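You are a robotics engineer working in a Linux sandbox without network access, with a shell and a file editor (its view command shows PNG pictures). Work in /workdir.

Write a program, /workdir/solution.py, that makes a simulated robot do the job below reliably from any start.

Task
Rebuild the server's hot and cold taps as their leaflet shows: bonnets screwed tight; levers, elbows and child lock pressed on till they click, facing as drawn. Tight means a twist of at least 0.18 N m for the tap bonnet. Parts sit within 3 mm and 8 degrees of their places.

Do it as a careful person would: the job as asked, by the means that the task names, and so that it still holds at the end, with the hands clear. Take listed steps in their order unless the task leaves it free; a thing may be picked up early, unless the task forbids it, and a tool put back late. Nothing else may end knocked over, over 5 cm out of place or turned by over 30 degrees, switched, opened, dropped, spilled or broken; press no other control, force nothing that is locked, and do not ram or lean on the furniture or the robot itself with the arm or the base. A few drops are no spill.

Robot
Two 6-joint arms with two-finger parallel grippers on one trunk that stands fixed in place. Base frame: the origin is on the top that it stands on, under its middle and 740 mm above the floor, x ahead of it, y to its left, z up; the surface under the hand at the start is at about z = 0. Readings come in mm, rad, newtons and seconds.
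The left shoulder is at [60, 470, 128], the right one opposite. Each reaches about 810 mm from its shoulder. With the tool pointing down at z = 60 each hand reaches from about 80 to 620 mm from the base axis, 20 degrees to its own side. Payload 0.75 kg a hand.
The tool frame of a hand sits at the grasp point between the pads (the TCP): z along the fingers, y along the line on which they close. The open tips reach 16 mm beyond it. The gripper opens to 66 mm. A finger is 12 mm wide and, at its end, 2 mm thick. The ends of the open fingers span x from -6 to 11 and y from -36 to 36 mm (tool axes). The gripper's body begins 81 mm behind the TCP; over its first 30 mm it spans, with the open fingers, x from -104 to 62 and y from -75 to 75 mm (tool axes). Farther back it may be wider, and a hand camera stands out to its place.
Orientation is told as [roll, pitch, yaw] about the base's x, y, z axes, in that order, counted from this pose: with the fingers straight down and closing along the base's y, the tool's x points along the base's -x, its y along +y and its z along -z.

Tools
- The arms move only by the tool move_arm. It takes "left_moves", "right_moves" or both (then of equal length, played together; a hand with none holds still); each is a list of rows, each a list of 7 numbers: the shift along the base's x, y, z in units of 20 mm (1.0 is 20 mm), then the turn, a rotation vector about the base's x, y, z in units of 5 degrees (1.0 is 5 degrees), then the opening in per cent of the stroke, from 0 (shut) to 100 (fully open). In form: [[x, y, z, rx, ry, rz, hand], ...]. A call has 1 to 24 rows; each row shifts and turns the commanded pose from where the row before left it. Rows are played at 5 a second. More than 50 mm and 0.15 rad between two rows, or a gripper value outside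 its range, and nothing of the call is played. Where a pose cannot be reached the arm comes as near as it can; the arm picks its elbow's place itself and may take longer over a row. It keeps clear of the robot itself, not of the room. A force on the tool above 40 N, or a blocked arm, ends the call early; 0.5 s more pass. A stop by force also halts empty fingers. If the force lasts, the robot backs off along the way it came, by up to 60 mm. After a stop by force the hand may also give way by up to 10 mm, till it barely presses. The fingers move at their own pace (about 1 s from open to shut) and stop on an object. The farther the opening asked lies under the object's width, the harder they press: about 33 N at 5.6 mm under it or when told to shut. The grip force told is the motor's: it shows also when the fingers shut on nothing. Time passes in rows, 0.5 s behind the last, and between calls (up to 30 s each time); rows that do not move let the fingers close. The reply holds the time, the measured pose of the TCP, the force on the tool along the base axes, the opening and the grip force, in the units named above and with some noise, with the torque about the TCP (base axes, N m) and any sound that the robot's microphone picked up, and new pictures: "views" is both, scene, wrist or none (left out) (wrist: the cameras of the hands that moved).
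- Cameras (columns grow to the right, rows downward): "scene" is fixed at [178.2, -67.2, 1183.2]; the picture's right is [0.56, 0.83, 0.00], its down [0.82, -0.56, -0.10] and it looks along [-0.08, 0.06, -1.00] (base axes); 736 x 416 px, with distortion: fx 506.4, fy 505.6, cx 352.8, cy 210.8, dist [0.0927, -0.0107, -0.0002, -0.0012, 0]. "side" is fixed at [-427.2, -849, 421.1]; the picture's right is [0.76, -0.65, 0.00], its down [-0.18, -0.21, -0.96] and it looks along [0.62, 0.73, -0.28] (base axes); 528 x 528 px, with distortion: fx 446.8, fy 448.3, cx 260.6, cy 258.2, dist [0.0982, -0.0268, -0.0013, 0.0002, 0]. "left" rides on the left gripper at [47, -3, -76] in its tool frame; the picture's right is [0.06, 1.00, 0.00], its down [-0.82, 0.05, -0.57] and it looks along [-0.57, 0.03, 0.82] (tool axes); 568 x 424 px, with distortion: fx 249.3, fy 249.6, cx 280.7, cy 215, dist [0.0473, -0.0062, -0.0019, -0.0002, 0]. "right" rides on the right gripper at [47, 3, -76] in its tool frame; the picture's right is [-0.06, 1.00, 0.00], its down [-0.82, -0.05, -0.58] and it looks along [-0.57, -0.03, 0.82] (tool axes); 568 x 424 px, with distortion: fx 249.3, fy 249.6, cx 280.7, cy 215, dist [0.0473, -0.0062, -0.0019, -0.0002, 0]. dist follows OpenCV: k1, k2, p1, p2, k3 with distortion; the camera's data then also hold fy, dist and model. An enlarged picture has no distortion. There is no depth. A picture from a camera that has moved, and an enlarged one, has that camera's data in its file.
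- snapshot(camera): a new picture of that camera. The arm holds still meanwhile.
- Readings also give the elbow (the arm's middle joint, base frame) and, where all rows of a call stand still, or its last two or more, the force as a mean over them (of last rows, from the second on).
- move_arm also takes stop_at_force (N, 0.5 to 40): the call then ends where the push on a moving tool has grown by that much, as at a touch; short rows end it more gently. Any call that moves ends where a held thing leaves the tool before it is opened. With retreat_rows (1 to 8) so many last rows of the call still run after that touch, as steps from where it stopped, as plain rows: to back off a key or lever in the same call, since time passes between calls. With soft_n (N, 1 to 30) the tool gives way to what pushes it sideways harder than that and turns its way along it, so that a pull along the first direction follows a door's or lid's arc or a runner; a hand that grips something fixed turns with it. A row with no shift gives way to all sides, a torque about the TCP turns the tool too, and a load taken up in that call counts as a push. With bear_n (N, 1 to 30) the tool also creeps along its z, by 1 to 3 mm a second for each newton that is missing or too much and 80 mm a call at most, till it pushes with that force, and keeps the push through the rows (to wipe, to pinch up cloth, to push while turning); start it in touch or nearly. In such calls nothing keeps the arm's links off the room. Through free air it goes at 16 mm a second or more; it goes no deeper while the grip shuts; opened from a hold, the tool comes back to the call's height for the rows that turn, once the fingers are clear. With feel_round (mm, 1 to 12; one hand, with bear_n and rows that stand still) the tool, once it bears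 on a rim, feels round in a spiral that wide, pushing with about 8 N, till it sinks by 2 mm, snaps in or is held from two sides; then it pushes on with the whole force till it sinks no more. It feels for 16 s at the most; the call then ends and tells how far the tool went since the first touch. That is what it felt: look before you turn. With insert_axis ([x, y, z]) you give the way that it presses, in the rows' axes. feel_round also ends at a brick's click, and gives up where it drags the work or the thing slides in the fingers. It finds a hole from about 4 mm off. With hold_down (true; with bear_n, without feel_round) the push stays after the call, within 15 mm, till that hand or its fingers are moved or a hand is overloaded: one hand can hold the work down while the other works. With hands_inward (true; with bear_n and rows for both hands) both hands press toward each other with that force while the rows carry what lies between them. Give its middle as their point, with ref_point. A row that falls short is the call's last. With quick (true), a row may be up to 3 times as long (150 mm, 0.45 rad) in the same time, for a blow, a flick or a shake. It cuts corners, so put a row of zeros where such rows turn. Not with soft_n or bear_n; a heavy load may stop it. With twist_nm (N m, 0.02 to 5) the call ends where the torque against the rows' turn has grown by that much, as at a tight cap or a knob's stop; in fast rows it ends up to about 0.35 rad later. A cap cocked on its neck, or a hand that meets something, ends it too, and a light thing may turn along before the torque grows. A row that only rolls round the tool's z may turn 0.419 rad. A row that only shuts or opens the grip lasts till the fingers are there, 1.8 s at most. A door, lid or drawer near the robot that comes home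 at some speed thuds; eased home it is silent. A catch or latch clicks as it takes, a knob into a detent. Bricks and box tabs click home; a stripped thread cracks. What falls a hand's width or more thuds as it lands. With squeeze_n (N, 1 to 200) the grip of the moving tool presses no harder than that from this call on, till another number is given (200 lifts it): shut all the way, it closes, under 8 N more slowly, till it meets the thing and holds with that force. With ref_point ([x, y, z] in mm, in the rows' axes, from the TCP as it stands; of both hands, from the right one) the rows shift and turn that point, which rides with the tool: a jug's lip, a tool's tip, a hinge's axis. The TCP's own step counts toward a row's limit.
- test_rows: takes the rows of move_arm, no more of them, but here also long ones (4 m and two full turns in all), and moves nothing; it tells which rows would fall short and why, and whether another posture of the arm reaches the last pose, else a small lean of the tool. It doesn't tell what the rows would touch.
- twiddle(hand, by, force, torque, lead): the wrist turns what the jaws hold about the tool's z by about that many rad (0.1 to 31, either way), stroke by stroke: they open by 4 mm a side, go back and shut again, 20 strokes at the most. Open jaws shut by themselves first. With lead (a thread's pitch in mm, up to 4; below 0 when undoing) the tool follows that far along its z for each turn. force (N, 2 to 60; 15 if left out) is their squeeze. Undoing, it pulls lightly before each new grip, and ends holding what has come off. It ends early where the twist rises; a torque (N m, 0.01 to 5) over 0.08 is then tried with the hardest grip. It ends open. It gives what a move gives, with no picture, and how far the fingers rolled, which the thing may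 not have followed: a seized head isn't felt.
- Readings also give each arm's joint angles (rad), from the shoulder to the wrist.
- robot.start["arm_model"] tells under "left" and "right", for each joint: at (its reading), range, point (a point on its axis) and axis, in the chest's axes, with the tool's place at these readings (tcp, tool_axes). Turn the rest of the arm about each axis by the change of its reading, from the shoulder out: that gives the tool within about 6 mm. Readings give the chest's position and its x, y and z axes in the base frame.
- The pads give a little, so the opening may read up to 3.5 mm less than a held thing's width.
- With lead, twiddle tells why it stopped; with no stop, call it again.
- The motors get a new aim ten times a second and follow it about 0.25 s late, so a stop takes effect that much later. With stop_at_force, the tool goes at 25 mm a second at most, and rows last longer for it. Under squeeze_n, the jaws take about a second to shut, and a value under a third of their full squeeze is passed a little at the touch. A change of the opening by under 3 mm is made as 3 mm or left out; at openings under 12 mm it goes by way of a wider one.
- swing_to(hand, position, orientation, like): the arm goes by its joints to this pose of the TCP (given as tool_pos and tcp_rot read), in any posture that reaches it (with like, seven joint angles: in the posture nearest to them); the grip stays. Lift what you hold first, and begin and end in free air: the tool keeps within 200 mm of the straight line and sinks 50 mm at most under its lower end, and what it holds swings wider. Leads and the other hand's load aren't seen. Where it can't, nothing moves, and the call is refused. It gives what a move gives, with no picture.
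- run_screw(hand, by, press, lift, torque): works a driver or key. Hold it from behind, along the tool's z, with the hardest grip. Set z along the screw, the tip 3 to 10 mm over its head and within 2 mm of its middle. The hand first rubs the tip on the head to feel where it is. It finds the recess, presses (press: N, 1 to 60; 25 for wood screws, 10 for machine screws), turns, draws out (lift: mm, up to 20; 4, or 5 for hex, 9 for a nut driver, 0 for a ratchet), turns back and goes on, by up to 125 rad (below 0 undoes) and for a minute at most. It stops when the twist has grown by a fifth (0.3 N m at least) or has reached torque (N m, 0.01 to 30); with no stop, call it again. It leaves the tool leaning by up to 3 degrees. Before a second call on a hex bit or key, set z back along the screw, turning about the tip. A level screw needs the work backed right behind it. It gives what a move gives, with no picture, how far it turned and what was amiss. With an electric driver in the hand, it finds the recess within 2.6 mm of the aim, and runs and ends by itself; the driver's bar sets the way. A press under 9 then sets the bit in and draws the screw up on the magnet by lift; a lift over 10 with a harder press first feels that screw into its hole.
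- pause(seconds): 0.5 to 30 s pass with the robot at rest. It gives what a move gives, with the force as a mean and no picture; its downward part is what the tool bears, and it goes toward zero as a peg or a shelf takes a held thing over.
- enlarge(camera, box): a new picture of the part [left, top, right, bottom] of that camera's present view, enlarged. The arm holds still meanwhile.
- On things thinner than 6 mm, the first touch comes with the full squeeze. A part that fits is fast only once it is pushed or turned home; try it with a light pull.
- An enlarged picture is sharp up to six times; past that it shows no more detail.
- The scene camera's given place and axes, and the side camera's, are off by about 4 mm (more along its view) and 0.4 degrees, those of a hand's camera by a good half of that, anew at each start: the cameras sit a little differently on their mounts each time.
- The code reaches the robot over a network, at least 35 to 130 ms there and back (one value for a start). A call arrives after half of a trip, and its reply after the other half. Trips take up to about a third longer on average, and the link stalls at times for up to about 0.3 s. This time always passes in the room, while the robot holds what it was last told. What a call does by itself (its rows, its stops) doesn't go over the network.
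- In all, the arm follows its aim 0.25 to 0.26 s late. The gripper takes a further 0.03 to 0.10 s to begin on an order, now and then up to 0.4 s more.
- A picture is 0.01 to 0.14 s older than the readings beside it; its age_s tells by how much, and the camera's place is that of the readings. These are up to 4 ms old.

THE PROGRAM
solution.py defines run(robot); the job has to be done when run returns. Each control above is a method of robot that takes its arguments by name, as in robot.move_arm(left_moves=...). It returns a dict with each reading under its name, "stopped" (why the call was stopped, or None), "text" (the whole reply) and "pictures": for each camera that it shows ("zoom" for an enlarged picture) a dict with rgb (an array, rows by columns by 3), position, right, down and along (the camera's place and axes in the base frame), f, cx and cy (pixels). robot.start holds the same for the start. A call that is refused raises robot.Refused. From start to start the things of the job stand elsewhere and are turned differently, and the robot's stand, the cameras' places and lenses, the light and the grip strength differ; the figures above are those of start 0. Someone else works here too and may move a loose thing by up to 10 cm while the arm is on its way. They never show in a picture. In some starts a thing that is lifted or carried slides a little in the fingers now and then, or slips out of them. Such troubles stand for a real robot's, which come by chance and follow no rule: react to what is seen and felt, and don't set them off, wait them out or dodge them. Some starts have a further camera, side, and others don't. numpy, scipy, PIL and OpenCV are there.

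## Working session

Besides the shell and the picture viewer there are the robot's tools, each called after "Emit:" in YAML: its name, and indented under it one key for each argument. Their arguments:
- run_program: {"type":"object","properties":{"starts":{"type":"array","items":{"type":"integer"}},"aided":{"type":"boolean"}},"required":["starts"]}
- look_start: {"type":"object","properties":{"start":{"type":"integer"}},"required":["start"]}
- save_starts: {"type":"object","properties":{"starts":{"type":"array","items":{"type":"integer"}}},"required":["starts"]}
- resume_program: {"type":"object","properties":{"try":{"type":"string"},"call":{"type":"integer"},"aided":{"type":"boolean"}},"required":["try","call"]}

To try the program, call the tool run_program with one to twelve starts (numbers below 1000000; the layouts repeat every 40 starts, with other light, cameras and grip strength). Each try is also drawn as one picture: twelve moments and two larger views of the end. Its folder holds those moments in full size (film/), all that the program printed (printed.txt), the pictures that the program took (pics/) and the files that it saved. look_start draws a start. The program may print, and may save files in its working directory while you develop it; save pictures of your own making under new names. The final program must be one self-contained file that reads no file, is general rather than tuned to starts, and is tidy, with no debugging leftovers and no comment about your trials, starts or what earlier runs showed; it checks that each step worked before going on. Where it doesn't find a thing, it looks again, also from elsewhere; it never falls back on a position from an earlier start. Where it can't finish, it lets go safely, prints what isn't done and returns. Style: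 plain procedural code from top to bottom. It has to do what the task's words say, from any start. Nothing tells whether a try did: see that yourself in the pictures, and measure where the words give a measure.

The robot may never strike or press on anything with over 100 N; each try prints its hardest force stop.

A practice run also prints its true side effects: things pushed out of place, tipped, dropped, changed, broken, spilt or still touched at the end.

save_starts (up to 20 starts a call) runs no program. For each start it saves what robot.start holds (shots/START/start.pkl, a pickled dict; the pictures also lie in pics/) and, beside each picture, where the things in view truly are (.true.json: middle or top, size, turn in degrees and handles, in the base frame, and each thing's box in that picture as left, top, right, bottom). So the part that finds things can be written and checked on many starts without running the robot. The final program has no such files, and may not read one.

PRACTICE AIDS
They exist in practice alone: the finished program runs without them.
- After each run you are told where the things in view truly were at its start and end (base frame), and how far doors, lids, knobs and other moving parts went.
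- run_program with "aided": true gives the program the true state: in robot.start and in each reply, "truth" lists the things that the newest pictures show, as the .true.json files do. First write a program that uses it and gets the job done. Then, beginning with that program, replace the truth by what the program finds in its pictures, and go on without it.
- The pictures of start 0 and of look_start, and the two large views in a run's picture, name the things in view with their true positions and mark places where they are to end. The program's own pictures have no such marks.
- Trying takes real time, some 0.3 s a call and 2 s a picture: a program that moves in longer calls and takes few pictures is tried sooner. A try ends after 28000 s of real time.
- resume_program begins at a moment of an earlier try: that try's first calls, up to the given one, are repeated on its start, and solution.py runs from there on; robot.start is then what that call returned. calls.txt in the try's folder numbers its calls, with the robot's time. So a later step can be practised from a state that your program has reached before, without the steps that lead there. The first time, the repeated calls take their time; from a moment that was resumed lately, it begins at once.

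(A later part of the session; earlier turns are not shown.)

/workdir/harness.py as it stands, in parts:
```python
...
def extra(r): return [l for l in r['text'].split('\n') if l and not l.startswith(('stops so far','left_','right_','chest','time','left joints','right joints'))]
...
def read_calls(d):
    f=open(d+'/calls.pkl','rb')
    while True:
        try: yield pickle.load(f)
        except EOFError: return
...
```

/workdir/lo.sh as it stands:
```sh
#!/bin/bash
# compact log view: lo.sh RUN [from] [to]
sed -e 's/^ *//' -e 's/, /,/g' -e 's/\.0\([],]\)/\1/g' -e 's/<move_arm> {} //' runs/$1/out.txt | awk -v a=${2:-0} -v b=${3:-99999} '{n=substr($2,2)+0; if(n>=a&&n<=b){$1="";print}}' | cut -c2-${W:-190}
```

View /workdir/tmp/a.png

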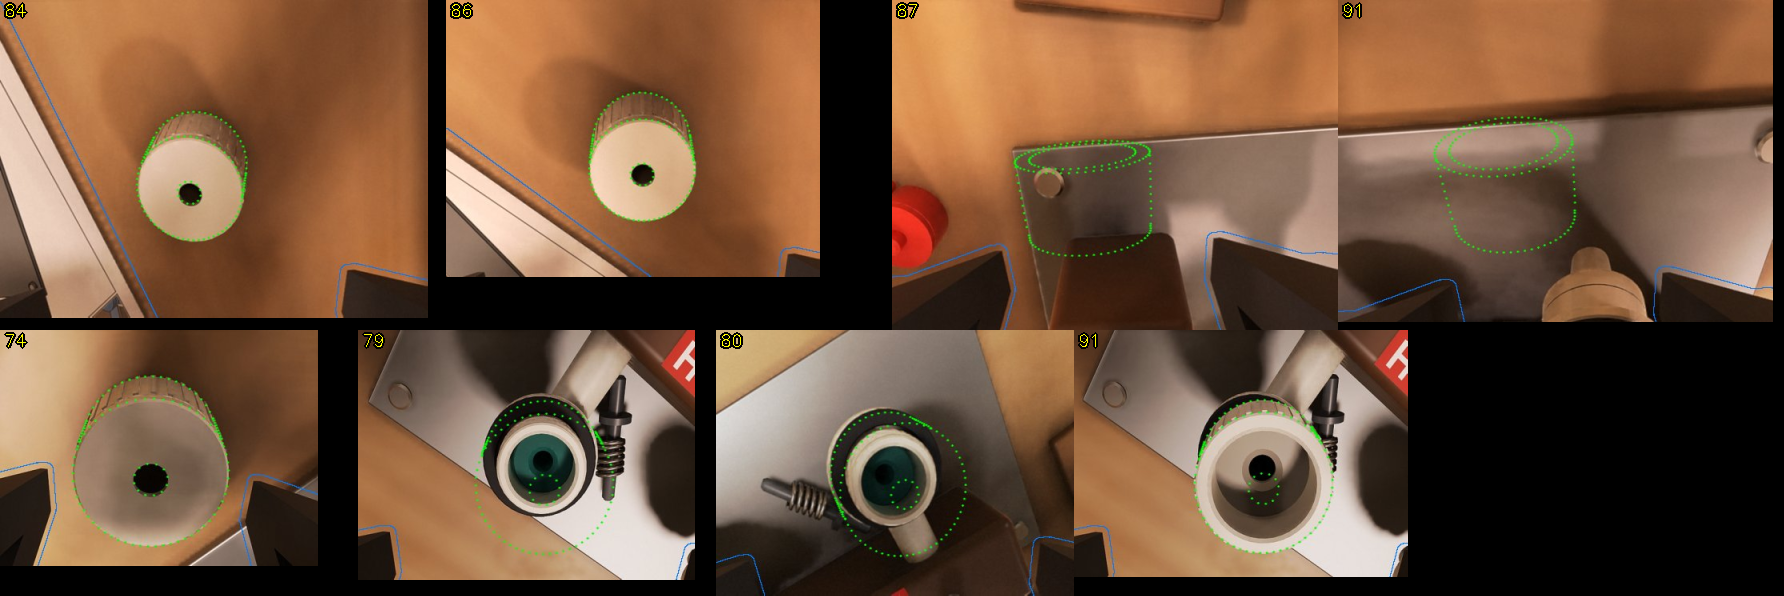

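```bash
cd /workdir && cat > sc.py <<'E'
"""dev: show calls a..b of a run"""
import sys,harness as H,numpy as np
run,a,b=sys.argv[1],int(sys.argv[2]),int(sys.argv[3]); pat=sys.argv[4:] 
for n,(name,kw,r) in enumerate(H.read_calls('runs/'+run)):
    if n>b: break
    if n<a: continue
    hand=next((h for h in('left','right') if h+'_moves' in kw or kw.get('hand')==h or kw.get('camera')==h),None) or globals().get('last','left'); last=hand
    rows=np.array(kw.get(hand+'_moves',np.zeros((0,7))))
    T=[(t['name'].split()[-1],[int(x) for x in t['centre']],t['tilt']) for t in r.get('truth') or [] if any(p in t['name'] for p in pat)] if isinstance(r,dict) else ''
    if name in('enlarge','snapshot'): print(n,name,kw['camera'],T); continue
    print(n,'%.1f'%r['time'],name,hand,len(rows),'sum',(rows[:,:3].sum(0)*20).round().astype(int).tolist(),'open',rows[-1:,6].round(1).tolist(),{k:v for k,v in kw.items() if k in('squeeze_n',)},'pos',np.round(r[hand+'_tool_pos']).astype(int).tolist(),'w',r[hand+'_width'],'f',r[hand+'_gripper_force'],'F',np.round(r[hand+'_ft_force']).astype(int).tolist(),H.extra(r),T)
E
python sc.py 045_start1036 479 490 bonnet stem | cut -c1-260; ls runs/045_start1036/pics | sed -n '1,3p'; grep -n -E "^ *48[4-9]|^ *490" runs/045_start1036/calls.txt | cut -c1-200
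```

```text
479 845.4 move_arm left 4 sum [1, -1, -36] open [0.0] {} pos [298, 92, 120] w 35.4 f 10.1 F [2, -3, 4] [] [('stem', [291, 88, 82], 0), ('stem', [292, -9, 82], 0), ('bonnet', [292, -8, 83], 0), ('bonnet', [293, 87, 105], 2)]
480 enlarge left [('stem', [291, 88, 82], 0), ('stem', [292, -9, 82], 0), ('bonnet', [292, -8, 83], 0), ('bonnet', [293, 87, 105], 2)]
481 846.8 move_arm left 2 sum [0, 0, -3] open [0.0] {} pos [298, 93, 117] w 35.4 f 9.4 F [0, -3, 4] [] [('stem', [291, 88, 82], 0), ('stem', [292, -9, 82], 0), ('bonnet', [292, -8, 83], 0), ('bonnet', [292, 89, 101], 2)]
482 847.7 move_arm left 1 sum [2, -3, 4] open [0.0] {} pos [298, 93, 116] w 35.4 f 9.8 F [-5, 7, -3] [] [('stem', [291, 88, 82], 0), ('stem', [292, -9, 82], 0), ('bonnet', [292, -8, 83], 0), ('bonnet', [292, 89, 100], 2)]
483 848.5 move_arm left 1 sum [-1, 0, 15] open [0.0] {} pos [298, 93, 116] w 35.4 f 9.5 F [0, 1, -5] [] [('stem', [291, 88, 82], 0), ('stem', [292, -9, 82], 0), ('bonnet', [292, -8, 83], 0), ('bonnet', [292, 88, 100], 2)]
484 853.1 move_arm left 20 sum [0, 2, -29] open [0.0] {} pos [298, 93, 107] w 35.4 f 10.2 F [1, -3, 5] [] [('stem', [291, 88, 82], 0), ('stem', [292, -9, 82], 0), ('bonnet', [292, -8, 83], 0), ('bonnet', [292, 88, 91], 2)]
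485 854.5 move_arm left 1 sum [1, -2, 11] open [68.2] {} pos [300, 94, 107] w 45.6 f 0.1 F [1, 0, -1] [] [('stem', [306, 58, 10], 94), ('stem', [292, -9, 82], 0), ('bonnet', [292, -8, 83], 0), ('bonnet', [156, -31, 17], 162)]
486 856.1 move_arm left 5 sum [2, 2, 45] open [68.2] {} pos [300, 93, 141] w 45.6 f 0.0 F [-1, 1, -6] [] [('stem', [306, 58, 10], 94), ('stem', [292, -9, 82], 0), ('bonnet', [292, -8, 83], 0), ('bonnet', [159, -27, 12], 180)]
487 857.5 move_arm left 3 sum [0, -6, -14] open [100.0] {} pos [301, 86, 148] w 66.0 f 0.0 F [1, -1, 3] [] [('stem', [306, 58, 10], 94), ('stem', [292, -9, 82], 0), ('bonnet', [292, -8, 83], 0), ('bonnet', [159, -27, 12], 180)]
488 enlarge left [('stem', [306, 58, 10], 94), ('stem', [292, -9, 82], 0), ('bonnet', [292, -8, 83], 0), ('bonnet', [159, -27, 12], 180)]
489 862.6 move_arm left 15 sum [-16, 4, 0] open [100.0] {} pos [287, 91, 148] w 66.0 f 0.1 F [2, -2, 6] [] [('stem', [306, 58, 10], 94), ('stem', [292, -9, 82], 0), ('bonnet', [292, -8, 83], 0), ('bonnet', [159, -27, 12], 180)]
490 enlarge left [('stem', [306, 58, 10], 94), ('stem', [292, -9, 82], 0), ('bonnet', [292, -8, 83], 0), ('bonnet', [159, -27, 12], 180)]
000_left.json
000_left.png
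000_right.json
484:484 853.1 s move_arm
485:485 854.5 s move_arm
486:486 856.1 s move_arm
487:487 857.5 s move_arm
488:488 857.7 s enlarge
489:489 862.6 s move_arm
490:490 862.7 s enlarge
```

```bash
cd /workdir && python sc.py 045_start1029 256 262 bonnet | sed "s/('bonnet', \[337, -10, 12\], 0)//" | cut -c1-230; echo; W=150 ./lo.sh 045_start1028 655 910 | grep -v -E "held q0.[6-9]" | cut -c1-150
```

```text
256 391.2 move_arm right 5 sum [1, 3, 24] open [0.0] {} pos [357, -108, 36] w 36.5 f 9.1 F [-2, -1, -5] [] [, ('bonnet', [352, -105, 23], 0)]
257 393.6 move_arm right 5 sum [-1, -2, 38] open [0.0] {} pos [358, -108, 76] w 21.7 f 0.0 F [1, 2, 2] ['stopped in row 5 (right hand): the held thing left the tool; the commanded pose is now the measured one'] []
258 enlarge right []
259 396.4 move_arm right 10 sum [1, 1, -44] open [0.0] {} pos [362, -105, 40] w 0.0 f 24.8 F [1, 2, 4] [] []
260 397.7 move_arm right 1 sum [6, 4, 22] open [69.7] {} pos [362, -106, 40] w 46.4 f 0.2 F [0, 1, -4] [] []
261 399.3 move_arm right 5 sum [2, 0, 46] open [69.7] {} pos [365, -103, 84] w 46.4 f 0.0 F [-1, -2, -7] [] []
262 400.1 swing_to right 0 sum [0, 0, 0] open [] {} pos [366, -103, 84] w 46.4 f 0.0 F [0, 2, 0] [] []

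#658 grip w24.0 f4.3 miss [0.4,0.4]
#669 put down [55,-170,11] TRUE [42,-163] z[-3,19] yaw91 tilt90
#671 closer elbow[40,-160,10] q1.00 up0.0 -> ['elbow[41,-161,9] q1.02 up-0.0n'] pic106
#671 == elbow[41,-161,9] q1.02 up-0.0n side None right cost 11.8 6.0 sort [1,45,0] q [2.1,0.4,2,-0.7,1.3,2.4]
#673 look True q0.81 col0.91 d [-2.7,0.3,-2.1] pic107
#675 look True q0.75 col0.70 d [-0.1,-0.4,-0.5] pic108
#680 grip w31.2 f5.1 miss [0.7,0]
#690 put down [145,-188,0] TRUE [139,-180] z[0,28] yaw30 tilt0
#692 closer elbow[140,-180,15] q1.00 -> ['elbow[140,-178,15] q0.88n'] pic111
#692 == elbow[140,-178,15] q0.88n side 1 right cost 0.9 0.3 sort [0,-8,0] q [1.2,-0,2.3,0.1,0.8,-1]
#694 look True q0.81 col0.98 d [0.6,-0.9,0.9] pic112
#696 look True q0.82 col0.90 d [-0.1,0.1,-0] pic113
#701 grip w14.4 f4.0 miss [0.8,0.2]
#715 lowered True us q0.68 [-0.8,-0.1,-0.8] from [0.2,0.5,1.7] to [1.9,3.2,10.4] dF [17,26,5] w17.2 lean 8
#715 STUCK elbow 10.4 stir 0.6
#726 settle failed [2.1,3.1] [1,0.8,0.8,-0.1,1.5,1] [-0.7,-1.5,2.9]
#727 lowered True us q0.69 [-1,0,-0.6] from [1.2,1.7,3.1] to [0.9,3.4,11.3] dF [13,18,4] w17.2 lean 9
#727 STUCK elbow 11.3 stir 0.95
#732 held q0.59 w17.2 d [0.1,0,-0.3] [0,0,0] pic120
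#738 settle failed [3.9,6] [1,0.8,0.8,-0.1,1.5,1] [13,19.1,1.8]
#739 lowered True us q0.70 [-0.9,0,-0.8] from [2.9,2.6,6] to [2.5,2.8,11.3] dF [0,0,3] w17.2 lean 10
#739 STUCK elbow 11.3 stir 1.2999999999999998
#745 INSPECT elbow 1 False q0.88 col0.00 [1.8,3.1,13.5] tilt1 turn0 us q0.71 [0.2,-0.6,-0.1] pic121 TRUE [414,-108] z[64,92] yaw-90 tilt0
#749 INSPECT elbow 1 False q1.00 col0.09 [0,-0,0] tilt0 turn0 us q0.68 [-0.3,-0.1,-0.4] pic122 TRUE [414,-108] z[64,92] yaw-90 tilt0
#762 closer elbow[492,-1,10] q0.56 up-0.0 -> ['elbow[488,-6,10] q0.89 up-0.0n'] pic123
#762 SEARCHED ['elbow'] missing [] ['elbow[488,-6,10] q0.89 up-0.0n']
#762 == elbow[488,-6,10] q0.89 up-0.0n side None right cost 18.0 2.6 sort [2,165,0] q [0.8,0.9,0.8,-0,1.1,0]
#764 look True q0.77 col0.84 d [0.5,0.5,-1.3] pic124
#766 look True q0.80 col0.80 d [0.3,0.3,-0.9] pic125
#774 grip w22.6 f5.6 miss [3.8,2.7]
#785 put down [55,-150,11] TRUE [42,-165] z[-3,19] yaw90 tilt90
#787 closer elbow[40,-160,10] q1.00 up0.0 -> ['elbow[41,-162,10] q0.95 up0.0n'] pic128
#787 == elbow[41,-162,10] q0.95 up0.0n side None right cost 11.9 4.9 sort [1,-45,0] q [2.1,0.3,2.1,-0.7,1.2,-0.5]
#789 look True q0.83 col0.82 d [-2.5,-0.4,-1.3] pic129
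#791 look True q0.84 col0.98 d [0.2,-0.1,-1.1] pic130
#795 grip w31.2 f5.1 miss [1,0.1]
#806 put down [135,-188,0] TRUE [142,-181] z[0,28] yaw-30 tilt0
#808 closer elbow[140,-180,15] q1.00 -> ['elbow[142,-179,15] q0.94n'] pic133
#808 == elbow[142,-179,15] q0.94n side 1 right cost 0.7 0.1 sort [0,-8,0] q [1.3,-0,2.4,-0.1,0.7,0.3]
#810 look True q0.82 col0.93 d [-0.2,-0.4,0.6] pic134
#812 look True q0.80 col0.88 d [-0.3,-0,0.1] pic135
#817 grip w14.6 f5.8 miss [1.5,1.1]
#822 held q0.52 w15.2 d [0.3,-0.2,-0.4] [-1,1,1] pic137
#830 settle failed [3.6,6.5] [1,0.8,0.7,-0.1,1.5,1] [10.1,14.2,1]
#831 lowered True us q0.69 [-0.7,-0.1,-0.8] from [1.2,3.4,6.5] to [1.3,3.3,12.2] dF [0,1,1] w17.6 lean 8
#831 STUCK elbow 12.2 stir 0.6
#842 settle failed [4.7,8] [1,0.8,0.7,-0.1,1.5,1] [2.2,5.2,4.5]
#843 lowered True us q0.69 [-0.8,-0.1,-0.8] from [1.8,4.3,8] to [2.4,4.1,9.5] dF [12,14,0] w17.6 lean 8
#843 STUCK elbow 9.5 stir 0.95
#854 settle failed [3.6,6] [1,0.8,0.7,-0.1,1.5,1] [2.2,1.7,-2.7]
#855 lowered True us q0.69 [-0.9,-0.1,-1] from [1.4,3.3,6] to [3.8,1.4,6.1] dF [-4,-7,6] w17.6 lean 8
#855 STUCK elbow 6.1 stir 1.2999999999999998
#859 INSPECT elbow 1 True q0.75 col1.00 [-1.2,-0.2,8.3] tilt22 turn6 us q0.68 [-0.3,-0.1,-0.8] pic143 TRUE [418,-9] z[60,101] yaw-81 tilt22
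#859 == elbow[420,-11,82] q1.50 up0.9n side None left cost 6.7 1.2 sort [0,-38,0] q [-1,0.8,0.7,0.2,1.4,-1.2]
#863 look True q0.80 col1.00 d [-0.5,0.8,-1.2] pic144
#865 look True q0.84 col0.98 d [0.2,-0.1,-0.3] pic145
#872 grip w17.6 f7.3 miss [2.1,2.6]
#882 put down [140,-170,0] TRUE [138,-179] z[0,28] yaw-179 tilt0
#886 closer elbow[140,-180,15] q1.00 -> ['elbow[139,-177,15] q0.90n'] pic148
#886 == elbow[139,-177,15] q0.90n side 1 right cost 1.3 0.1 sort [0,8,0] q [1.3,0.2,2.1,-0,1,-0.2]
#887 heard: thud
#888 look False q0.06 col0.00 d [0,0,0] pic149
#889 MOVE FAILED
#893 closer elbow[139,-177,15] q0.90 -> [] pic150
#897 INSPECT elbow 1 False q1.00 col0.00 [0,-0,0] tilt0 turn0 us q0.74 [-0.2,0.4,-0.1] pic151 TRUE [414,-108] z[64,92] yaw-90 tilt0
#907 SEARCHED ['elbow'] missing [] ['elbow[165,-124,10] q0.83 up-0.0']
#910 closer elbow[165,-124,10] q0.83 up-0.0 -> ['elbow[165,-124,9] q1.01 up-0.0n'] pic152
#910 == elbow[165,-124,9] q1.01 up-0.0n side None right cost 11.6 3.8 sort [1,-52,0] q [1.2,0.7,1.4,0.1,1.7,0.2]
```

```bash
cd /workdir && wc -l src/*.py && cat src/j_handling.py
```

```text
   213 src/a_geometry.py
   166 src/b_models.py
   193 src/c_vision.py
   204 src/d_arms.py
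   111 src/e_room.py
    90 src/f_calibration.py
   242 src/g_finding.py
   231 src/h_planning.py
   139 src/i_searching.py
   292 src/j_handling.py
   241 src/k_fastening.py
    99 src/l_job.py
  2221 total


# ---------------------------------------------------------------------------------- handling

def miss(arm, goal):
    """How far the pinch lies from where it should: across, and up or down."""
    error = apply(arm.pose, PINCH) - apply(goal, PINCH)
    return norm(error[:2]), abs(error[2])


def settle(job, arm, goal, across=0.7, along=1.2):
    """Corrects the tool's place a few times. Tells whether it ends at least fairly near."""
    for _ in range(5):
        if np.less(miss(arm, goal), (across, along)).all() or not glide(job, arm, goal, 6.0):
            break
    return np.less(miss(arm, goal), (across + 1.5, along + 2)).all()


def withdraw(job, arm, height=35):
    glide(job, arm, lifted(arm.pose, height), 8)
    if not arm.order_known:
        renew_order(job, arm)


def let_go(job, arm, opening, height=35):
    set_grip(job, arm, opening)
    job.in_hand = None
    withdraw(job, arm, height)


def look_at_part(job, arm, part, reach, in_front=()):
    """Fits a loose part anew in a close picture. Tells whether it is still there."""
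    shape, middle = SHAPES[part.kind], place_of(part)
    view = hand_view(job, arm, round_about(middle, footprint(part.kind) / 2 + 15 + reach))
    screens = solid(placed(UNIT, job.unit)) + fitted_pieces(job) + list(in_front)
    screens += block_pieces(job) if part.kind != "ring" else []
    pose = part.pose
    if part.kind == "spring" and pose[2, 2] < 0.5:
        pose, reach = on_glitter(view, pose, reach), 1.5
    found = locate(view, shape, [pose], reach, 0.6, part.spread, screens)
    if found.quality < 0.7:
        poses = [lifted(pose, height) for height in (-7, -3.5, 3.5, 7)]
        other = locate(view, shape, poses, reach, 0.6, np.maximum(part.spread, (0, 0, 2.5, 1, 1, 0)),
                       screens, keep=4)
        found = other if other.quality > found.quality + 0.12 else found
    if found.quality < (0.3 if colour_share(view, part.kind, found.pose, screens) > 0.2 else 0.55):
        return False
    part.pose = found.pose
    return True


def held_shape(arm, plan):
    """Rubber is flattened between the fingers."""
    share = min(arm.width / plan.way.width, 1.0) if KINDS[plan.part.kind].soft else 1.0
    flatten = inv(plan.held) @ np.diag([1, max(share, 0.85), 1, 1]) @ plan.held
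    return placed(SHAPES[plan.part.kind], flatten)


def look_in_hand(job, plan, more=()):
    """Fits the held part anew: it may have slid between the pads, or swung about them.
    Returns the picture, which also shows some more points, or None if the part is gone."""
    arm, part = plan.arm, plan.part
    shape, about = held_shape(arm, plan), arm.pose @ frame(PINCH)
    points = apply(arm.pose @ plan.held, inner_points(SHAPES[part.kind]))
    view = hand_view(job, arm, np.vstack([points, round_about(about[:3, 3], 28), *more]))
    scale, widths = scale_at(view, about[:3, 3]), (5, 4, 2.5, 1.5, 1, 1)
    found = fit(view, shape, arm.pose @ plan.held, about, (1, 0.3, 1.5, 1.5, 3, 1.5), None, widths, 0.6)
    if found.quality < 0.72 * plan.quality:
        trials, merit = [], max(found.quality + 0.08, 0.42)
        for angle in range(-32, 33, 8):
            for depth in (-5, 0, 5):
                pose = about @ frame((0, 0, depth), (0, angle, 0)) @ frame(-PINCH) @ plan.held
                score, shift = best_shift(view, shape, pose, 4 * scale, max(1, round(scale / 2)), 1.0)
                trials.append((score, swung(view, pose, about[:3, 3], shift)))
        for _, pose in sorted(trials, key=lambda trial: -trial[0])[:3]:
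            other = fit(view, shape, pose, about, (2, 0.6, 2.5, 2, 5, 2), None, widths, 0.6)
            moved = six_of(inv(plan.held) @ inv(arm.pose) @ other.pose)
            worth = other.quality - 0.2 * norm(moved[3:]) - 0.012 * norm(moved[:3])
            if worth > merit:
                found, merit = other, worth
    if found.quality < 0.35 or arm.width < 0.4 * plan.way.width:
        return None
    plan.held, plan.quality = inv(arm.pose) @ found.pose, (plan.quality + found.quality) / 2
    return view


def close_on(job, plan):
    """Shuts the fingers on the part, which centres it between them."""
    arm, part = plan.arm, plan.part
    shut(job, arm, KINDS[part.kind].squeeze)
    plan.held, plan.quality = inv(arm.pose) @ part.pose, 0.75
    plan.held[1, 3] -= apply(plan.held @ plan.way.grip, PINCH)[1]
    job.in_hand = plan


def pick(job, plan):
    """Takes up a part. Tells whether it is in the hand."""
    arm, part, way = plan.arm, plan.part, plan.way
    take_turn(job, arm)
    hover = hover_height(part, way.grip)
    top = heights_of(SHAPES[part.kind], part.pose)[1] - apply(part.pose @ way.grip, PINCH)[2]
    plan.start = part.pose @ way.grip
    done = travel(job, arm, joints_for(arm, lifted(plan.start, hover)), way.width + ROOM_FOR_FINGERS)
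    for height, reach in ((top + 8, 12), (1.5, 4)):
        if done and not look_at_part(job, arm, part, reach):
            job.failed_grips.append((plan.start, 2))
            part.near = False
            withdraw(job, arm, 15)
            return False
        plan.start = part.pose @ way.grip
        done = done and glide(job, arm, lifted(plan.start, height), 6)
    if not (done and settle(job, arm, plan.start)):
        job.failed_grips.append((plan.start, 4 if done else 20))
        part.near = False
        withdraw(job, arm, hover)
        return False
    close_on(job, plan)
    forget(job, [part])
    for height, step in ((12, 3), (hover, 8)):
        glide(job, arm, lifted(plan.start, height), step)
    if look_in_hand(job, plan):
        return True
    job.failed_grips.append((plan.start, 4))
    put_back(job, plan)
    return False


def put_back(job, plan):
    """Lets go of whatever is in the hand where the part was taken up, and counts it as lost."""
    arm, part = plan.arm, plan.part
    if arm.width > 1.5:
        above = lifted(plan.start, hover_height(part, plan.way.grip))
        if norm(miss(arm, above)) < 10 or travel(job, arm, joints_for(arm, above), load=load_of(plan)):
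            glide(job, arm, lifted(plan.start, 3), 5, free=False)
    let_go(job, arm, plan.way.width + ROOM_FOR_FINGERS)
    job.dropped.add(part.kind)
    job.things.append(thing(part.kind, part.pose))


def load_of(plan):
    return covering_balls(placed(SHAPES[plan.part.kind], plan.held), 3)


def carry(job, plan):
    """Brings the held part over its target. Returns the pose that it is to get, or None."""
    arm, target = plan.arm, plan.target
    for _ in range(4):
        held = plan.held
        costs = goal_costs(job, arm, plan.part, inv(held), arm.width, target, 10)
        if costs.min() == np.inf:
            break
        goal = target.poses[costs.argmin()]
        above = target.above[costs.argmin()] @ inv(held) @ KINDS[plan.part.kind].cant
        arrived = travel(job, arm, joints_for(arm, above), load=load_of(plan))
        plan.view = look_in_hand(job, plan, [round_about(goal[:3, 3], 70)])
        if plan.view is None:
            break
        if arrived and norm(six_of(inv(held) @ plan.held)[3:]) < 0.12:
            return goal
    return None


def unit_shift(job, view, point, screens=()):
    """The small motion by which a picture shows the unit off its place, near some point."""
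    found = fit(view, UNIT, job.unit, frame(point), (3, 3, 1.5, 0.4, 0.4, 0.4),
                screens=fitted_pieces(job) + list(screens))
    return found.pose @ inv(job.unit) if found.quality > 0.35 else np.eye(4)


def stir_down(job, arm, start, goal, radius, rows=20):
    """Lowers the tool in small circles, so that the held part's edge doesn't stick on a rim."""
    share = np.arange(1, rows + 1) / rows
    angle, size = np.arange(rows) * 2 * np.pi / 5, radius * np.minimum(1, 2 * (1 - share))
    places = start[:3, 3] + np.outer(share, goal[:3, 3] - start[:3, 3])
    places[:, :2] += size[:, None] * np.c_[np.cos(angle), np.sin(angle)]
    path = joints_for(arm, pose_of(np.tile(goal[:3, :3], (rows, 1, 1)), places))
    return follow(job, arm, path, free=False)


def lower(job, plan, goal, stir):
    """Lowers the held part onto its tap, aiming by what the hand's camera shows.
    Returns how far the tool stays over its goal, or None if the part is gone."""
    arm, spec, point = plan.arm, KINDS[plan.part.kind], goal[:3, 3]

    def aim(height):
        screens = placed(SHAPES[plan.part.kind], arm.pose @ plan.held)
        lead = spec.lead * unit(np.cross(arm.pose[:3, 1], [0, 0, -1]))
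        seen = unit_shift(job, plan.view, point, screens) @ goal
        return frame(lead + [0, 0, height - spec.let_go]) @ seen @ inv(plan.held) @ spec.cant

    for height in sorted({spec.clear + 4, spec.mouth + 4}, reverse=True):
        glide(job, arm, aim(height), 6)
        plan.view = look_in_hand(job, plan, [round_about(point, 40)])
        if plan.view is None:
            return None
    start = aim(spec.mouth + 1.5)
    glide(job, arm, start, 3)
    settle(job, arm, start, 0.5, 1.5)
    end = lifted(start, spec.let_go - spec.mouth - 1.5)
    if spec.stir:
        stir_down(job, arm, start, end, stir)
    else:
        glide(job, arm, end, 1)
        settle(job, arm, end, 0.45, 0.9)
    return apply(arm.pose, PINCH)[2] - apply(end, PINCH)[2]


def insert(job, plan):
    """Puts the held part on its tap, lifting it for another try where it sticks on an edge.
    Tells whether it was let go there."""
    arm, spec = plan.arm, KINDS[plan.part.kind]
    for attempt in range(3):
        goal = carry(job, plan)
        if goal is None:
            break
        gap = lower(job, plan, goal, spec.stir + 0.35 * attempt)
        if gap is not None and (gap < 3.2 or attempt == 2):
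            plan.part.pose = arm.pose @ plan.held
            let_go(job, arm, max(arm.width, plan.way.width) + spec.opens)
            return True
        withdraw(job, arm, spec.clear + 8 - spec.let_go)
    return False


def put_down(job, plan):
    """Puts the held part down on the top. Tells whether it got there."""
    goal = carry(job, plan)
    if goal is None:
        return False
    arm, part, pose = plan.arm, plan.part, goal @ inv(plan.held)
    glide(job, arm, lifted(pose, 6), 6)
    settle(job, arm, lifted(pose, 6), 2, 1.5)
    glide(job, arm, lifted(pose, -0.5), 1.5, free=False)
    let_go(job, arm, plan.way.width + ROOM_FOR_FINGERS + 4, 45)
    job.dropped.add(part.kind)
    job.things.append(thing(part.kind, goal))
    return True


def way_out(job, plan, spring):
    """The level shift that takes a hooked spring to where there is the most room round it."""
    arm, angles = plan.arm, np.radians(range(0, 360, 10))
    shifts = np.vstack([far * np.c_[np.cos(angles), np.sin(angles), 0 * angles] for far in (25, 40, 55)])
    ends, load = place_of(spring) + shifts, covering_balls(placed(SHAPES["stem"], plan.held), 1.5)
    rooms = [clearance(job, arm, joints_for(arm, straight(arm.pose, frame(shift) @ arm.pose, 5)),
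                       arm.width, [spring], load).min() for shift in shifts]
    free = np.min([distance_to(piece, ends + [0, 0, height])
                   for piece, _ in obstacles(job, [spring]) for height in (40, 70)], 0)
    plate = placed(UNIT, job.unit)[1]
    beyond = (np.abs(apply(inv(plate.at), ends)) - plate.half)[:, :2].max(1)
    merits = (np.minimum(free, 40) + 10 * np.minimum(rooms, 0) - norm(shifts, axis=1) / 10
              - np.select([beyond < -10, beyond < 14], [0, 40], 20))
    return shifts[merits.argmax()]


def hook_out(job, plan):
    """Puts the held stem's end into a spring and draws that into the open."""
    arm, spring, goal = plan.arm, plan.target.hooked, carry(job, plan)
    if goal is None:
        return False
    in_spring = inv(frame(spring.pose[:3, 3])) @ goal

    def aim(back):
        return frame(spring.pose[:3, 3]) @ in_spring @ frame((0, 0, back)) @ inv(plan.held)

    found = True
    for back, reach in ((35, 8), (16, 3)):
        glide(job, arm, aim(back), 6)
        found = found and look_in_hand(job, plan) and look_at_part(
            job, arm, spring, reach, placed(SHAPES["stem"], arm.pose @ plan.held))
    if found and settle(job, arm, aim(13), 0.5, 1.5) and glide(job, arm, aim(0), 2):
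        shift = way_out(job, plan, spring)
        spring.pose = frame(shift + 2 * unit(shift)) @ spring.pose
        glide(job, arm, aim(0), 2.5)
        spring.pose = frame(-2 * unit(shift)) @ spring.pose
        glide(job, arm, aim(0), 1)
    for back, step in ((16, 2), (75, 8)):
        glide(job, arm, aim(back), step)
    spring.near = False
    return True


def move_part(job, plan):
    """Carries out a plan. Tells whether the part was let go at its target."""
    if not pick(job, plan):
        return False
    if plan.target.hooked and hook_out(job, plan):
        plan.target = tap_target(job, "stem", wanted(job, "stem")[0])
    if not plan.target.hooked and (insert if plan.target.side else put_down)(job, plan):
        return True
    put_back(job, plan)
    return False
```

```bash
cd /workdir && cat src/k_fastening.py src/l_job.py
```

```text
# --------------------------------------------------------------------------------- fastening

STIFFNESS = np.array([43, 265, 227, 10, 37, 10.4])
THREAD_PITCH = 2.0
ROLL_RANGE = 140.0


def inspect(job, arm, part, side, height):
    """Fits a part on a tap anew, if need be from a second side. Tells whether it was seen."""
    point, finds = seat_of(job, part.kind, side, max(KINDS[part.kind].seat + 10, 78))[:3, 3], []
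    for anew in (False, True):
        if max([found.quality for found in finds], default=0) < 0.6 and go_look(job, arm, point, 65, anew):
            view = hand_view(job, arm, round_about(point, 45 if KINDS[part.kind].round else 60))
            finds.append(find_on_tap(job, view, part, side, height))
    found = max(finds, key=lambda found: found.quality, default=None)
    if found is None or found.quality < (0.6 if KINDS[part.kind].grey else 0.45):
        return False
    part.pose, part.quality = found.pose, found.quality
    return True


def find_on_tap(job, view, part, side, height):
    """The best fit of a part on a tap: upright near some height, or else perched at any slant."""
    spec, shape = KINDS[part.kind], SHAPES[part.kind]
    turn = 0 if spec.round else turn_of(job, part)
    others = imagined(job, [other for other in job.things if other is not part])
    expected = seat_of(job, part.kind, side, height, turn)
    shift = unit_shift(others, view, apply(expected, middle_of(shape)), placed(shape, expected))
    view.pose = inv(shift) @ view.pose
    screens = placed(UNIT, job.unit) + fitted_pieces(others)
    poses = [seat_of(job, part.kind, side, height + up, turn + more) for up in (0, -1, 1)
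             for more in ((0,) if spec.round else range(-40, 41, 8))]
    spread = (0.4, 0.4, 2, 1.5, 1.5, 1) if spec.round else (1, 1, 2, 3, 3, 5)
    if part.kind == "spring":
        return locate(view, shape, poses, 1.5, 0.6, (1, 1, 1, 4, 4, 1), screens, keep=3)
    found = locate(view, shape, poses, 0, 0.6, spread, screens, keep=3)
    if not spec.round and found.quality < 0.75:
        poses = [seat_of(job, part.kind, side, height, turn + more) for more in range(48, 313, 8)]
        other = locate(view, shape, poses, 0, 0.6, spread, screens, keep=3)
        found = other if other.quality > found.quality + 0.05 else found
    if colour_share(view, part.kind, found.pose, screens) > 0.6 and (
            colour_outside(view, part.kind, found.pose) < 0.1):
        found.quality = max(found.quality, 0.7)
    if found.quality < 0.7:
        top, tilts, reach = (spec.mouth, (10, 25, 40, 60), 9) if part.kind != "ring" else (82, (14, 29), 3)
        poses = [seat_of(job, part.kind, side, top - down, turn)
                 @ swing(middle_of(shape), tilt * np.array([np.cos(a), np.sin(a), 0]))
                 for down in (0, 6) for tilt in tilts for a in np.radians(range(0, 360, 30))]
        perched = locate(view, shape, poses, reach, 0.7, PERCHED, screens, keep=6)
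        if perched.quality > max(found.quality + 0.04 + reach / 100, 0.55):
            found = perched
    if colour_share(view, part.kind, found.pose, screens) < 0.4:
        found.quality -= 0.28
    return found


def sits(job, part, side, rise):
    """Whether a part is on its tap's axis, at most by some height over its seat."""
    off = inv(seat_of(job, part.kind, side)) @ part.pose
    return norm(off[:2, 3]) < 3 and off[2, 3] < rise and angle_between(off[:3, 2], [0, 0, 1]) < 9


def turn_of(job, part):
    return heading((inv(job.unit) @ part.pose)[:3, 0])


def rise_of(job, part):
    """How far a part on a tap stands over its seat."""
    return (inv(job.unit) @ part.pose)[2, 3] - KINDS[part.kind].seat


def over(arm, point, roll, in_tool=PINCH):
    """The tool on a point, as upright as the arm's reach allows."""
    for lean in range(0, 30, 2):
        if joints_for(arm, pointing(arm, point + [0, 0, 25], lean, 0, in_tool))[2] > 0.45:
            break
    return pointing(arm, point, lean, roll, in_tool)


def come_down_on(job, arm, part, height, roll, opening, in_tool=PINCH):
    """Brings the tool to some height on a fitted part's axis. Returns that point, or None."""
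    point = seat_of(job, part.kind, part.side)[:3, 3] + [0, 0, height]
    top = max(heights_of(SHAPES[part.kind], part.pose)[1], 108 * (part.kind == "bonnet"))
    above = np.array([0, 0, top + 14 - point[2]])
    take_turn(job, arm)
    if not travel(job, arm, joints_for(arm, over(arm, point + above, roll, in_tool)), opening):
        return None
    point = apply(unit_shift(job, hand_view(job, arm, round_about(point, 60)), point), point)
    goal = over(arm, point, roll, in_tool)
    for rise in (min(above[2], 18) / 2, 0):
        glide(job, arm, lifted(goal, rise), 5)
    if settle(job, arm, goal):
        return point
    withdraw(job, arm)
    return None


def twist(job, arm, point, first, last, sink=0.0):
    """Rolls the tool about the upright through a point. Returns by how much the wrist then lags."""
    count = int(abs(last - first) / 7.5) + 1
    poses = [over(arm, point - [0, 0, sink * share], first + (last - first) * share)
             for share in np.arange(1, count + 1) / count]
    path = joints_for(arm, np.array(poses))
    follow(job, arm, path, free=False)
    return path[-1, 5] - arm.q[5]


def screw_down(job, part):
    """Runs a bonnet down with a light grip, then tightens it in small steps with a hard one."""
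    arm = nearest_arm(job, part.pose[:3, 3])
    for _ in range(10):
        rise = rise_of(job, part)
        free_turn = min((rise - 0.6) / THREAD_PITCH * 360, 2 * ROLL_RANGE)
        point = come_down_on(job, arm, part, rise + 10.5, ROLL_RANGE, 46)
        if point is None:
            continue
        tight = False
        if free_turn > 40:
            shut(job, arm, 12)
            twist(job, arm, point, ROLL_RANGE, ROLL_RANGE - free_turn, free_turn / 360 * THREAD_PITCH)
        else:
            shut(job, arm, 200)
            roll, lag = ROLL_RANGE, 0.0
            while not tight and roll > -ROLL_RANGE:
                step = 5 if lag < 0.015 else 1.5
                lag = twist(job, arm, point, roll, roll - step)
                roll, tight = roll - step, lag > 0.04
                point = point - [0, 0, step / 360 * THREAD_PITCH]
        let_go(job, arm, 46)
        if not inspect(job, arm, part, part.side, KINDS["bonnet"].seat + rise - 1):
            return False
        if tight:
            return rise_of(job, part) < 1.5
    return False


def push_ring_down(job, arm, part):
    """Pushes a ring that sticks on the tap's neck down to its seat, with a finger on either side."""
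    roll = (heading(part.pose[:3, 2]) - heading(part.pose[:3, 3] - arm.shoulder)) % 180 - 90
    height = heights_of(SHAPES["ring"], part.pose)[1] + 2 - KINDS["ring"].seat
    point = come_down_on(job, arm, part, height, roll, 31, TIP)
    if point is not None:
        start = over(arm, point, roll, TIP)
        stir_down(job, arm, start, lifted(start, 7 - height), 1.0)
        withdraw(job, arm, 40)


def level_ring(job, arm, part):
    """Takes a ring that hangs askew on the rim lightly by its sides, and eases it over the rim."""
    low = unit(part.pose[:3, 2] * [1, 1, 0])
    axis, tilt = np.cross([0, 0, 1], low), angle_between(part.pose[:3, 2], [0, 0, 1])
    roll = (heading(low) - heading(part.pose[:3, 3] - arm.shoulder) + 90) % 180 - 90
    middle, seat = place_of(part), seat_of(job, "ring", part.side)[:3, 3]
    point = come_down_on(job, arm, part, middle[2] - seat[2], roll, 44, PINCH - [0, 0, 1.5])
    if point is None:
        return
    upright, off_axis = over(arm, point, roll, PINCH - [0, 0, 1.5]), (middle - seat) @ low

    def holding(aside, height, slope):
        return (frame(aside * low + [0, 0, height - middle[2]])
                @ swing(point, (slope - tilt / 2) * axis) @ upright)

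    glide(job, arm, holding(off_axis, middle[2], tilt), 2)
    settle(job, arm, holding(off_axis, middle[2], tilt))
    set_grip(job, arm, 35.4, squeeze_n=200)
    stages = [arm.pose, holding(-0.3, RIM_Z + 0.8, 9), holding(-0.6, RIM_Z - 2.5, 0), holding(0, 73, 0)]
    path = np.vstack([straight(a, b, 1.0, 2.0) for a, b in zip(stages, stages[1:])])
    follow(job, arm, joints_for(arm, path), free=False)
    let_go(job, arm, 44, 45)


def seat_ring(job, part):
    arm = nearest_arm(job, part.pose[:3, 3])
    for attempt in range(8):
        if sits(job, part, part.side, 2):
            return True
        askew = angle_between(part.pose[:3, 2], [0, 0, 1]) > (19 if attempt % 2 == 0 else 12)
        (level_ring if askew else push_ring_down)(job, arm, part)
        if not inspect(job, arm, part, part.side, KINDS["ring"].seat):
            return False
    return sits(job, part, part.side, 3)


def align(job, part):
    """Turns a lever or an elbow on its post till it faces as drawn."""
    spec, arm = KINDS[part.kind], nearest_arm(job, part.pose[:3, 3])
    way = spec.holds[0]
    for _ in range(4):
        turn = turn_of(job, part)
        if abs(turn) < 2.5:
            return True
        last = heading(job.unit[:3, 0]) - heading(part.pose[:3, 3] - arm.shoulder)
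        last = min(last + np.arange(-360, 361, 180), key=lambda roll: abs(roll + 0.6 * turn))
        first, last = last + turn, np.clip(last, -160, 160)
        height = rise_of(job, part) + way.frames[0][2, 3]
        point = come_down_on(job, arm, part, height, first, way.width + 12)
        if point is not None:
            shut(job, arm, min(spec.squeeze, 10))
            twist(job, arm, point, first, last)
            let_go(job, arm, way.width + 12)
            part.pose = part.pose @ frame(degrees=(0, 0, last - first))
        if not inspect(job, arm, part, part.side, spec.seat + 1):
            return False
    return abs(turn_of(job, part)) < 6


def press(job, part):
    """Pushes on a part, harder each time, till it clicks."""
    arm, (height, opening) = nearest_arm(job, part.pose[:3, 3]), KINDS[part.kind].top
    point = come_down_on(job, arm, part, height + 4, 0, opening, TIP)
    if point is None:
        return False
    clicks = job.clicks
    touching = glide(job, arm, over(arm, point - [0, 0, 6], 0, TIP), 1.5, free=False)
    orders = joints_for(arm, arm.order)
    nudged = tool_pose(arm, arm.q + 1e-4 * np.eye(6)) @ np.r_[TIP, 1]
    per_newton = (apply(arm.pose, TIP)[2] - nudged[:, 2]) / 0.1 / STIFFNESS
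    for force in (20, 30, 38, 46):
        if touching and job.clicks == clicks:
            shares = np.array([0.4, 0.7, 0.9, 1, 1, 1, 1, 1, 1, 0.5, 0])[:, None]
            touching = play(job, arm, tool_pose(arm, orders + shares * force * per_newton))
    withdraw(job, arm, 25)
    return job.clicks > clicks


def fasten(job, part):
    if part.kind == "bonnet":
        return screw_down(job, part)
    if part.kind == "ring":
        return seat_ring(job, part)
    if KINDS[part.kind].top is None:
        return True
    spec, arm = KINDS[part.kind], nearest_arm(job, part.pose[:3, 3])
    for _ in range(3):
        clicked = (spec.round or align(job, part)) and press(job, part)
        inspect(job, arm, part, part.side, spec.seat + 1 - clicked)
        if clicked:
            return spec.round or abs(turn_of(job, part)) < 8
    return False


# ----------------------------------------------------------------------------------- the job

def note_on_tap(job, arm, part, side):
    """Looks how a part has come to lie on a tap: in its place, perched there, or not at all."""
    spec = KINDS[part.kind]
    rise = 6 if part.kind == "bonnet" else 1 if spec.top else 0
    if not inspect(job, arm, part, side, spec.seat + rise):
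        job.dropped.add(part.kind)
        return
    job.things.append(part)
    if sits(job, part, side, rise + 4.5) or part.kind == "ring":
        part.side, part.doubt = side, 0.5
    else:
        part.spread, part.near, part.quality = PERCHED, True, 1.5


def install(job, name):
    """Fits and fastens the parts of one kind. Tells whether all of them are home."""
    searches, fastened = 0, []
    for _ in range(40):
        for part in job.things:
            if part.kind == name and part.side and part.side not in fastened:
                if not fasten(job, part):
                    print(f"The {name} could not be fastened.")
                    return False
                fastened.append(part.side)
        if not wanted(job, name):
            return True
        if loose(job, name):
            plan = choose_plan(job, name)
            unsure = [plan.part, plan.target.hooked] if plan else likeliest(job, name)
            unsure = [part for part in unsure if part and not part.near]
            if unsure:
                look_closer(job, unsure[0], plan and plan.arm)
            elif plan is None:
                print(f"No grip reaches the {name}.")
                return False
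            elif move_part(job, plan) and plan.target.side:
                note_on_tap(job, plan.arm, plan.part, plan.target.side)
        elif searches < 4:
            searches += 1
            for side in wanted(job, name):
                note_on_tap(job, job.arms[searches % 2], thing(name, seat_of(job, name, side)), side)
            if missing(job, [name]):
                search(job, [name], searches > 1)
        else:
            break
    print(f"The {name} was not found, or it would not go into its place.")
    return False


def prepare(job):
    """Measures cameras and arms, and finds the things."""
    for arm in job.arms:
        measure_mount(arm, make_view(job.robot.start["pictures"][arm.hand]))
        renew_order(job, arm)
        drawn, parked = drawn_in(arm, arm.q[0]), drawn_in(arm, 0.3 * arm.side)
        follow(job, arm, np.vstack([joint_line(arm, arm.q, drawn), joint_line(arm, drawn, parked)]))
    if not (find_fixtures(job) and calibrate(job)):
        print("The tap unit was not found.")
        return False
    for arm in job.arms:
        park(job, arm)
    job.scene = align_scene(job)
    for everywhere in (False, True):
        if missing(job, KINDS):
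            search(job, list(KINDS), everywhere)
    return True


def stand_back(job):
    """Lets go of whatever is still held, and parks the arms."""
    if job.in_hand:
        put_back(job, job.in_hand)
    for arm in job.arms:
        if arm.opening == 0 and arm.width > 1.5:
            let_go(job, arm, arm.width + ROOM_FOR_FINGERS)
        park(job, arm)


def run(robot):
    job = Record(robot=robot, arms=[make_arm(robot.start, hand) for hand in HANDS], unit=None,
                 things=[], scene=None, scene_shift=np.eye(4), dropped=set(), found_empty=[],
                 failed_grips=[], clicks=0, in_hand=None)
    take_readings(job, robot.start)
    to_do = list(KINDS)
    try:
        if prepare(job):
            while to_do and install(job, to_do[0]):
                to_do.pop(0)
    except (robot.Refused, ValueError) as trouble:
        print(f"The work was broken off: {trouble}")
    print("Not done: " + ", ".join(to_do) if to_do else "Both taps are rebuilt.")
    try:
        stand_back(job)
    except robot.Refused as trouble:
        print(f"The arms could not be parked: {trouble}")
```

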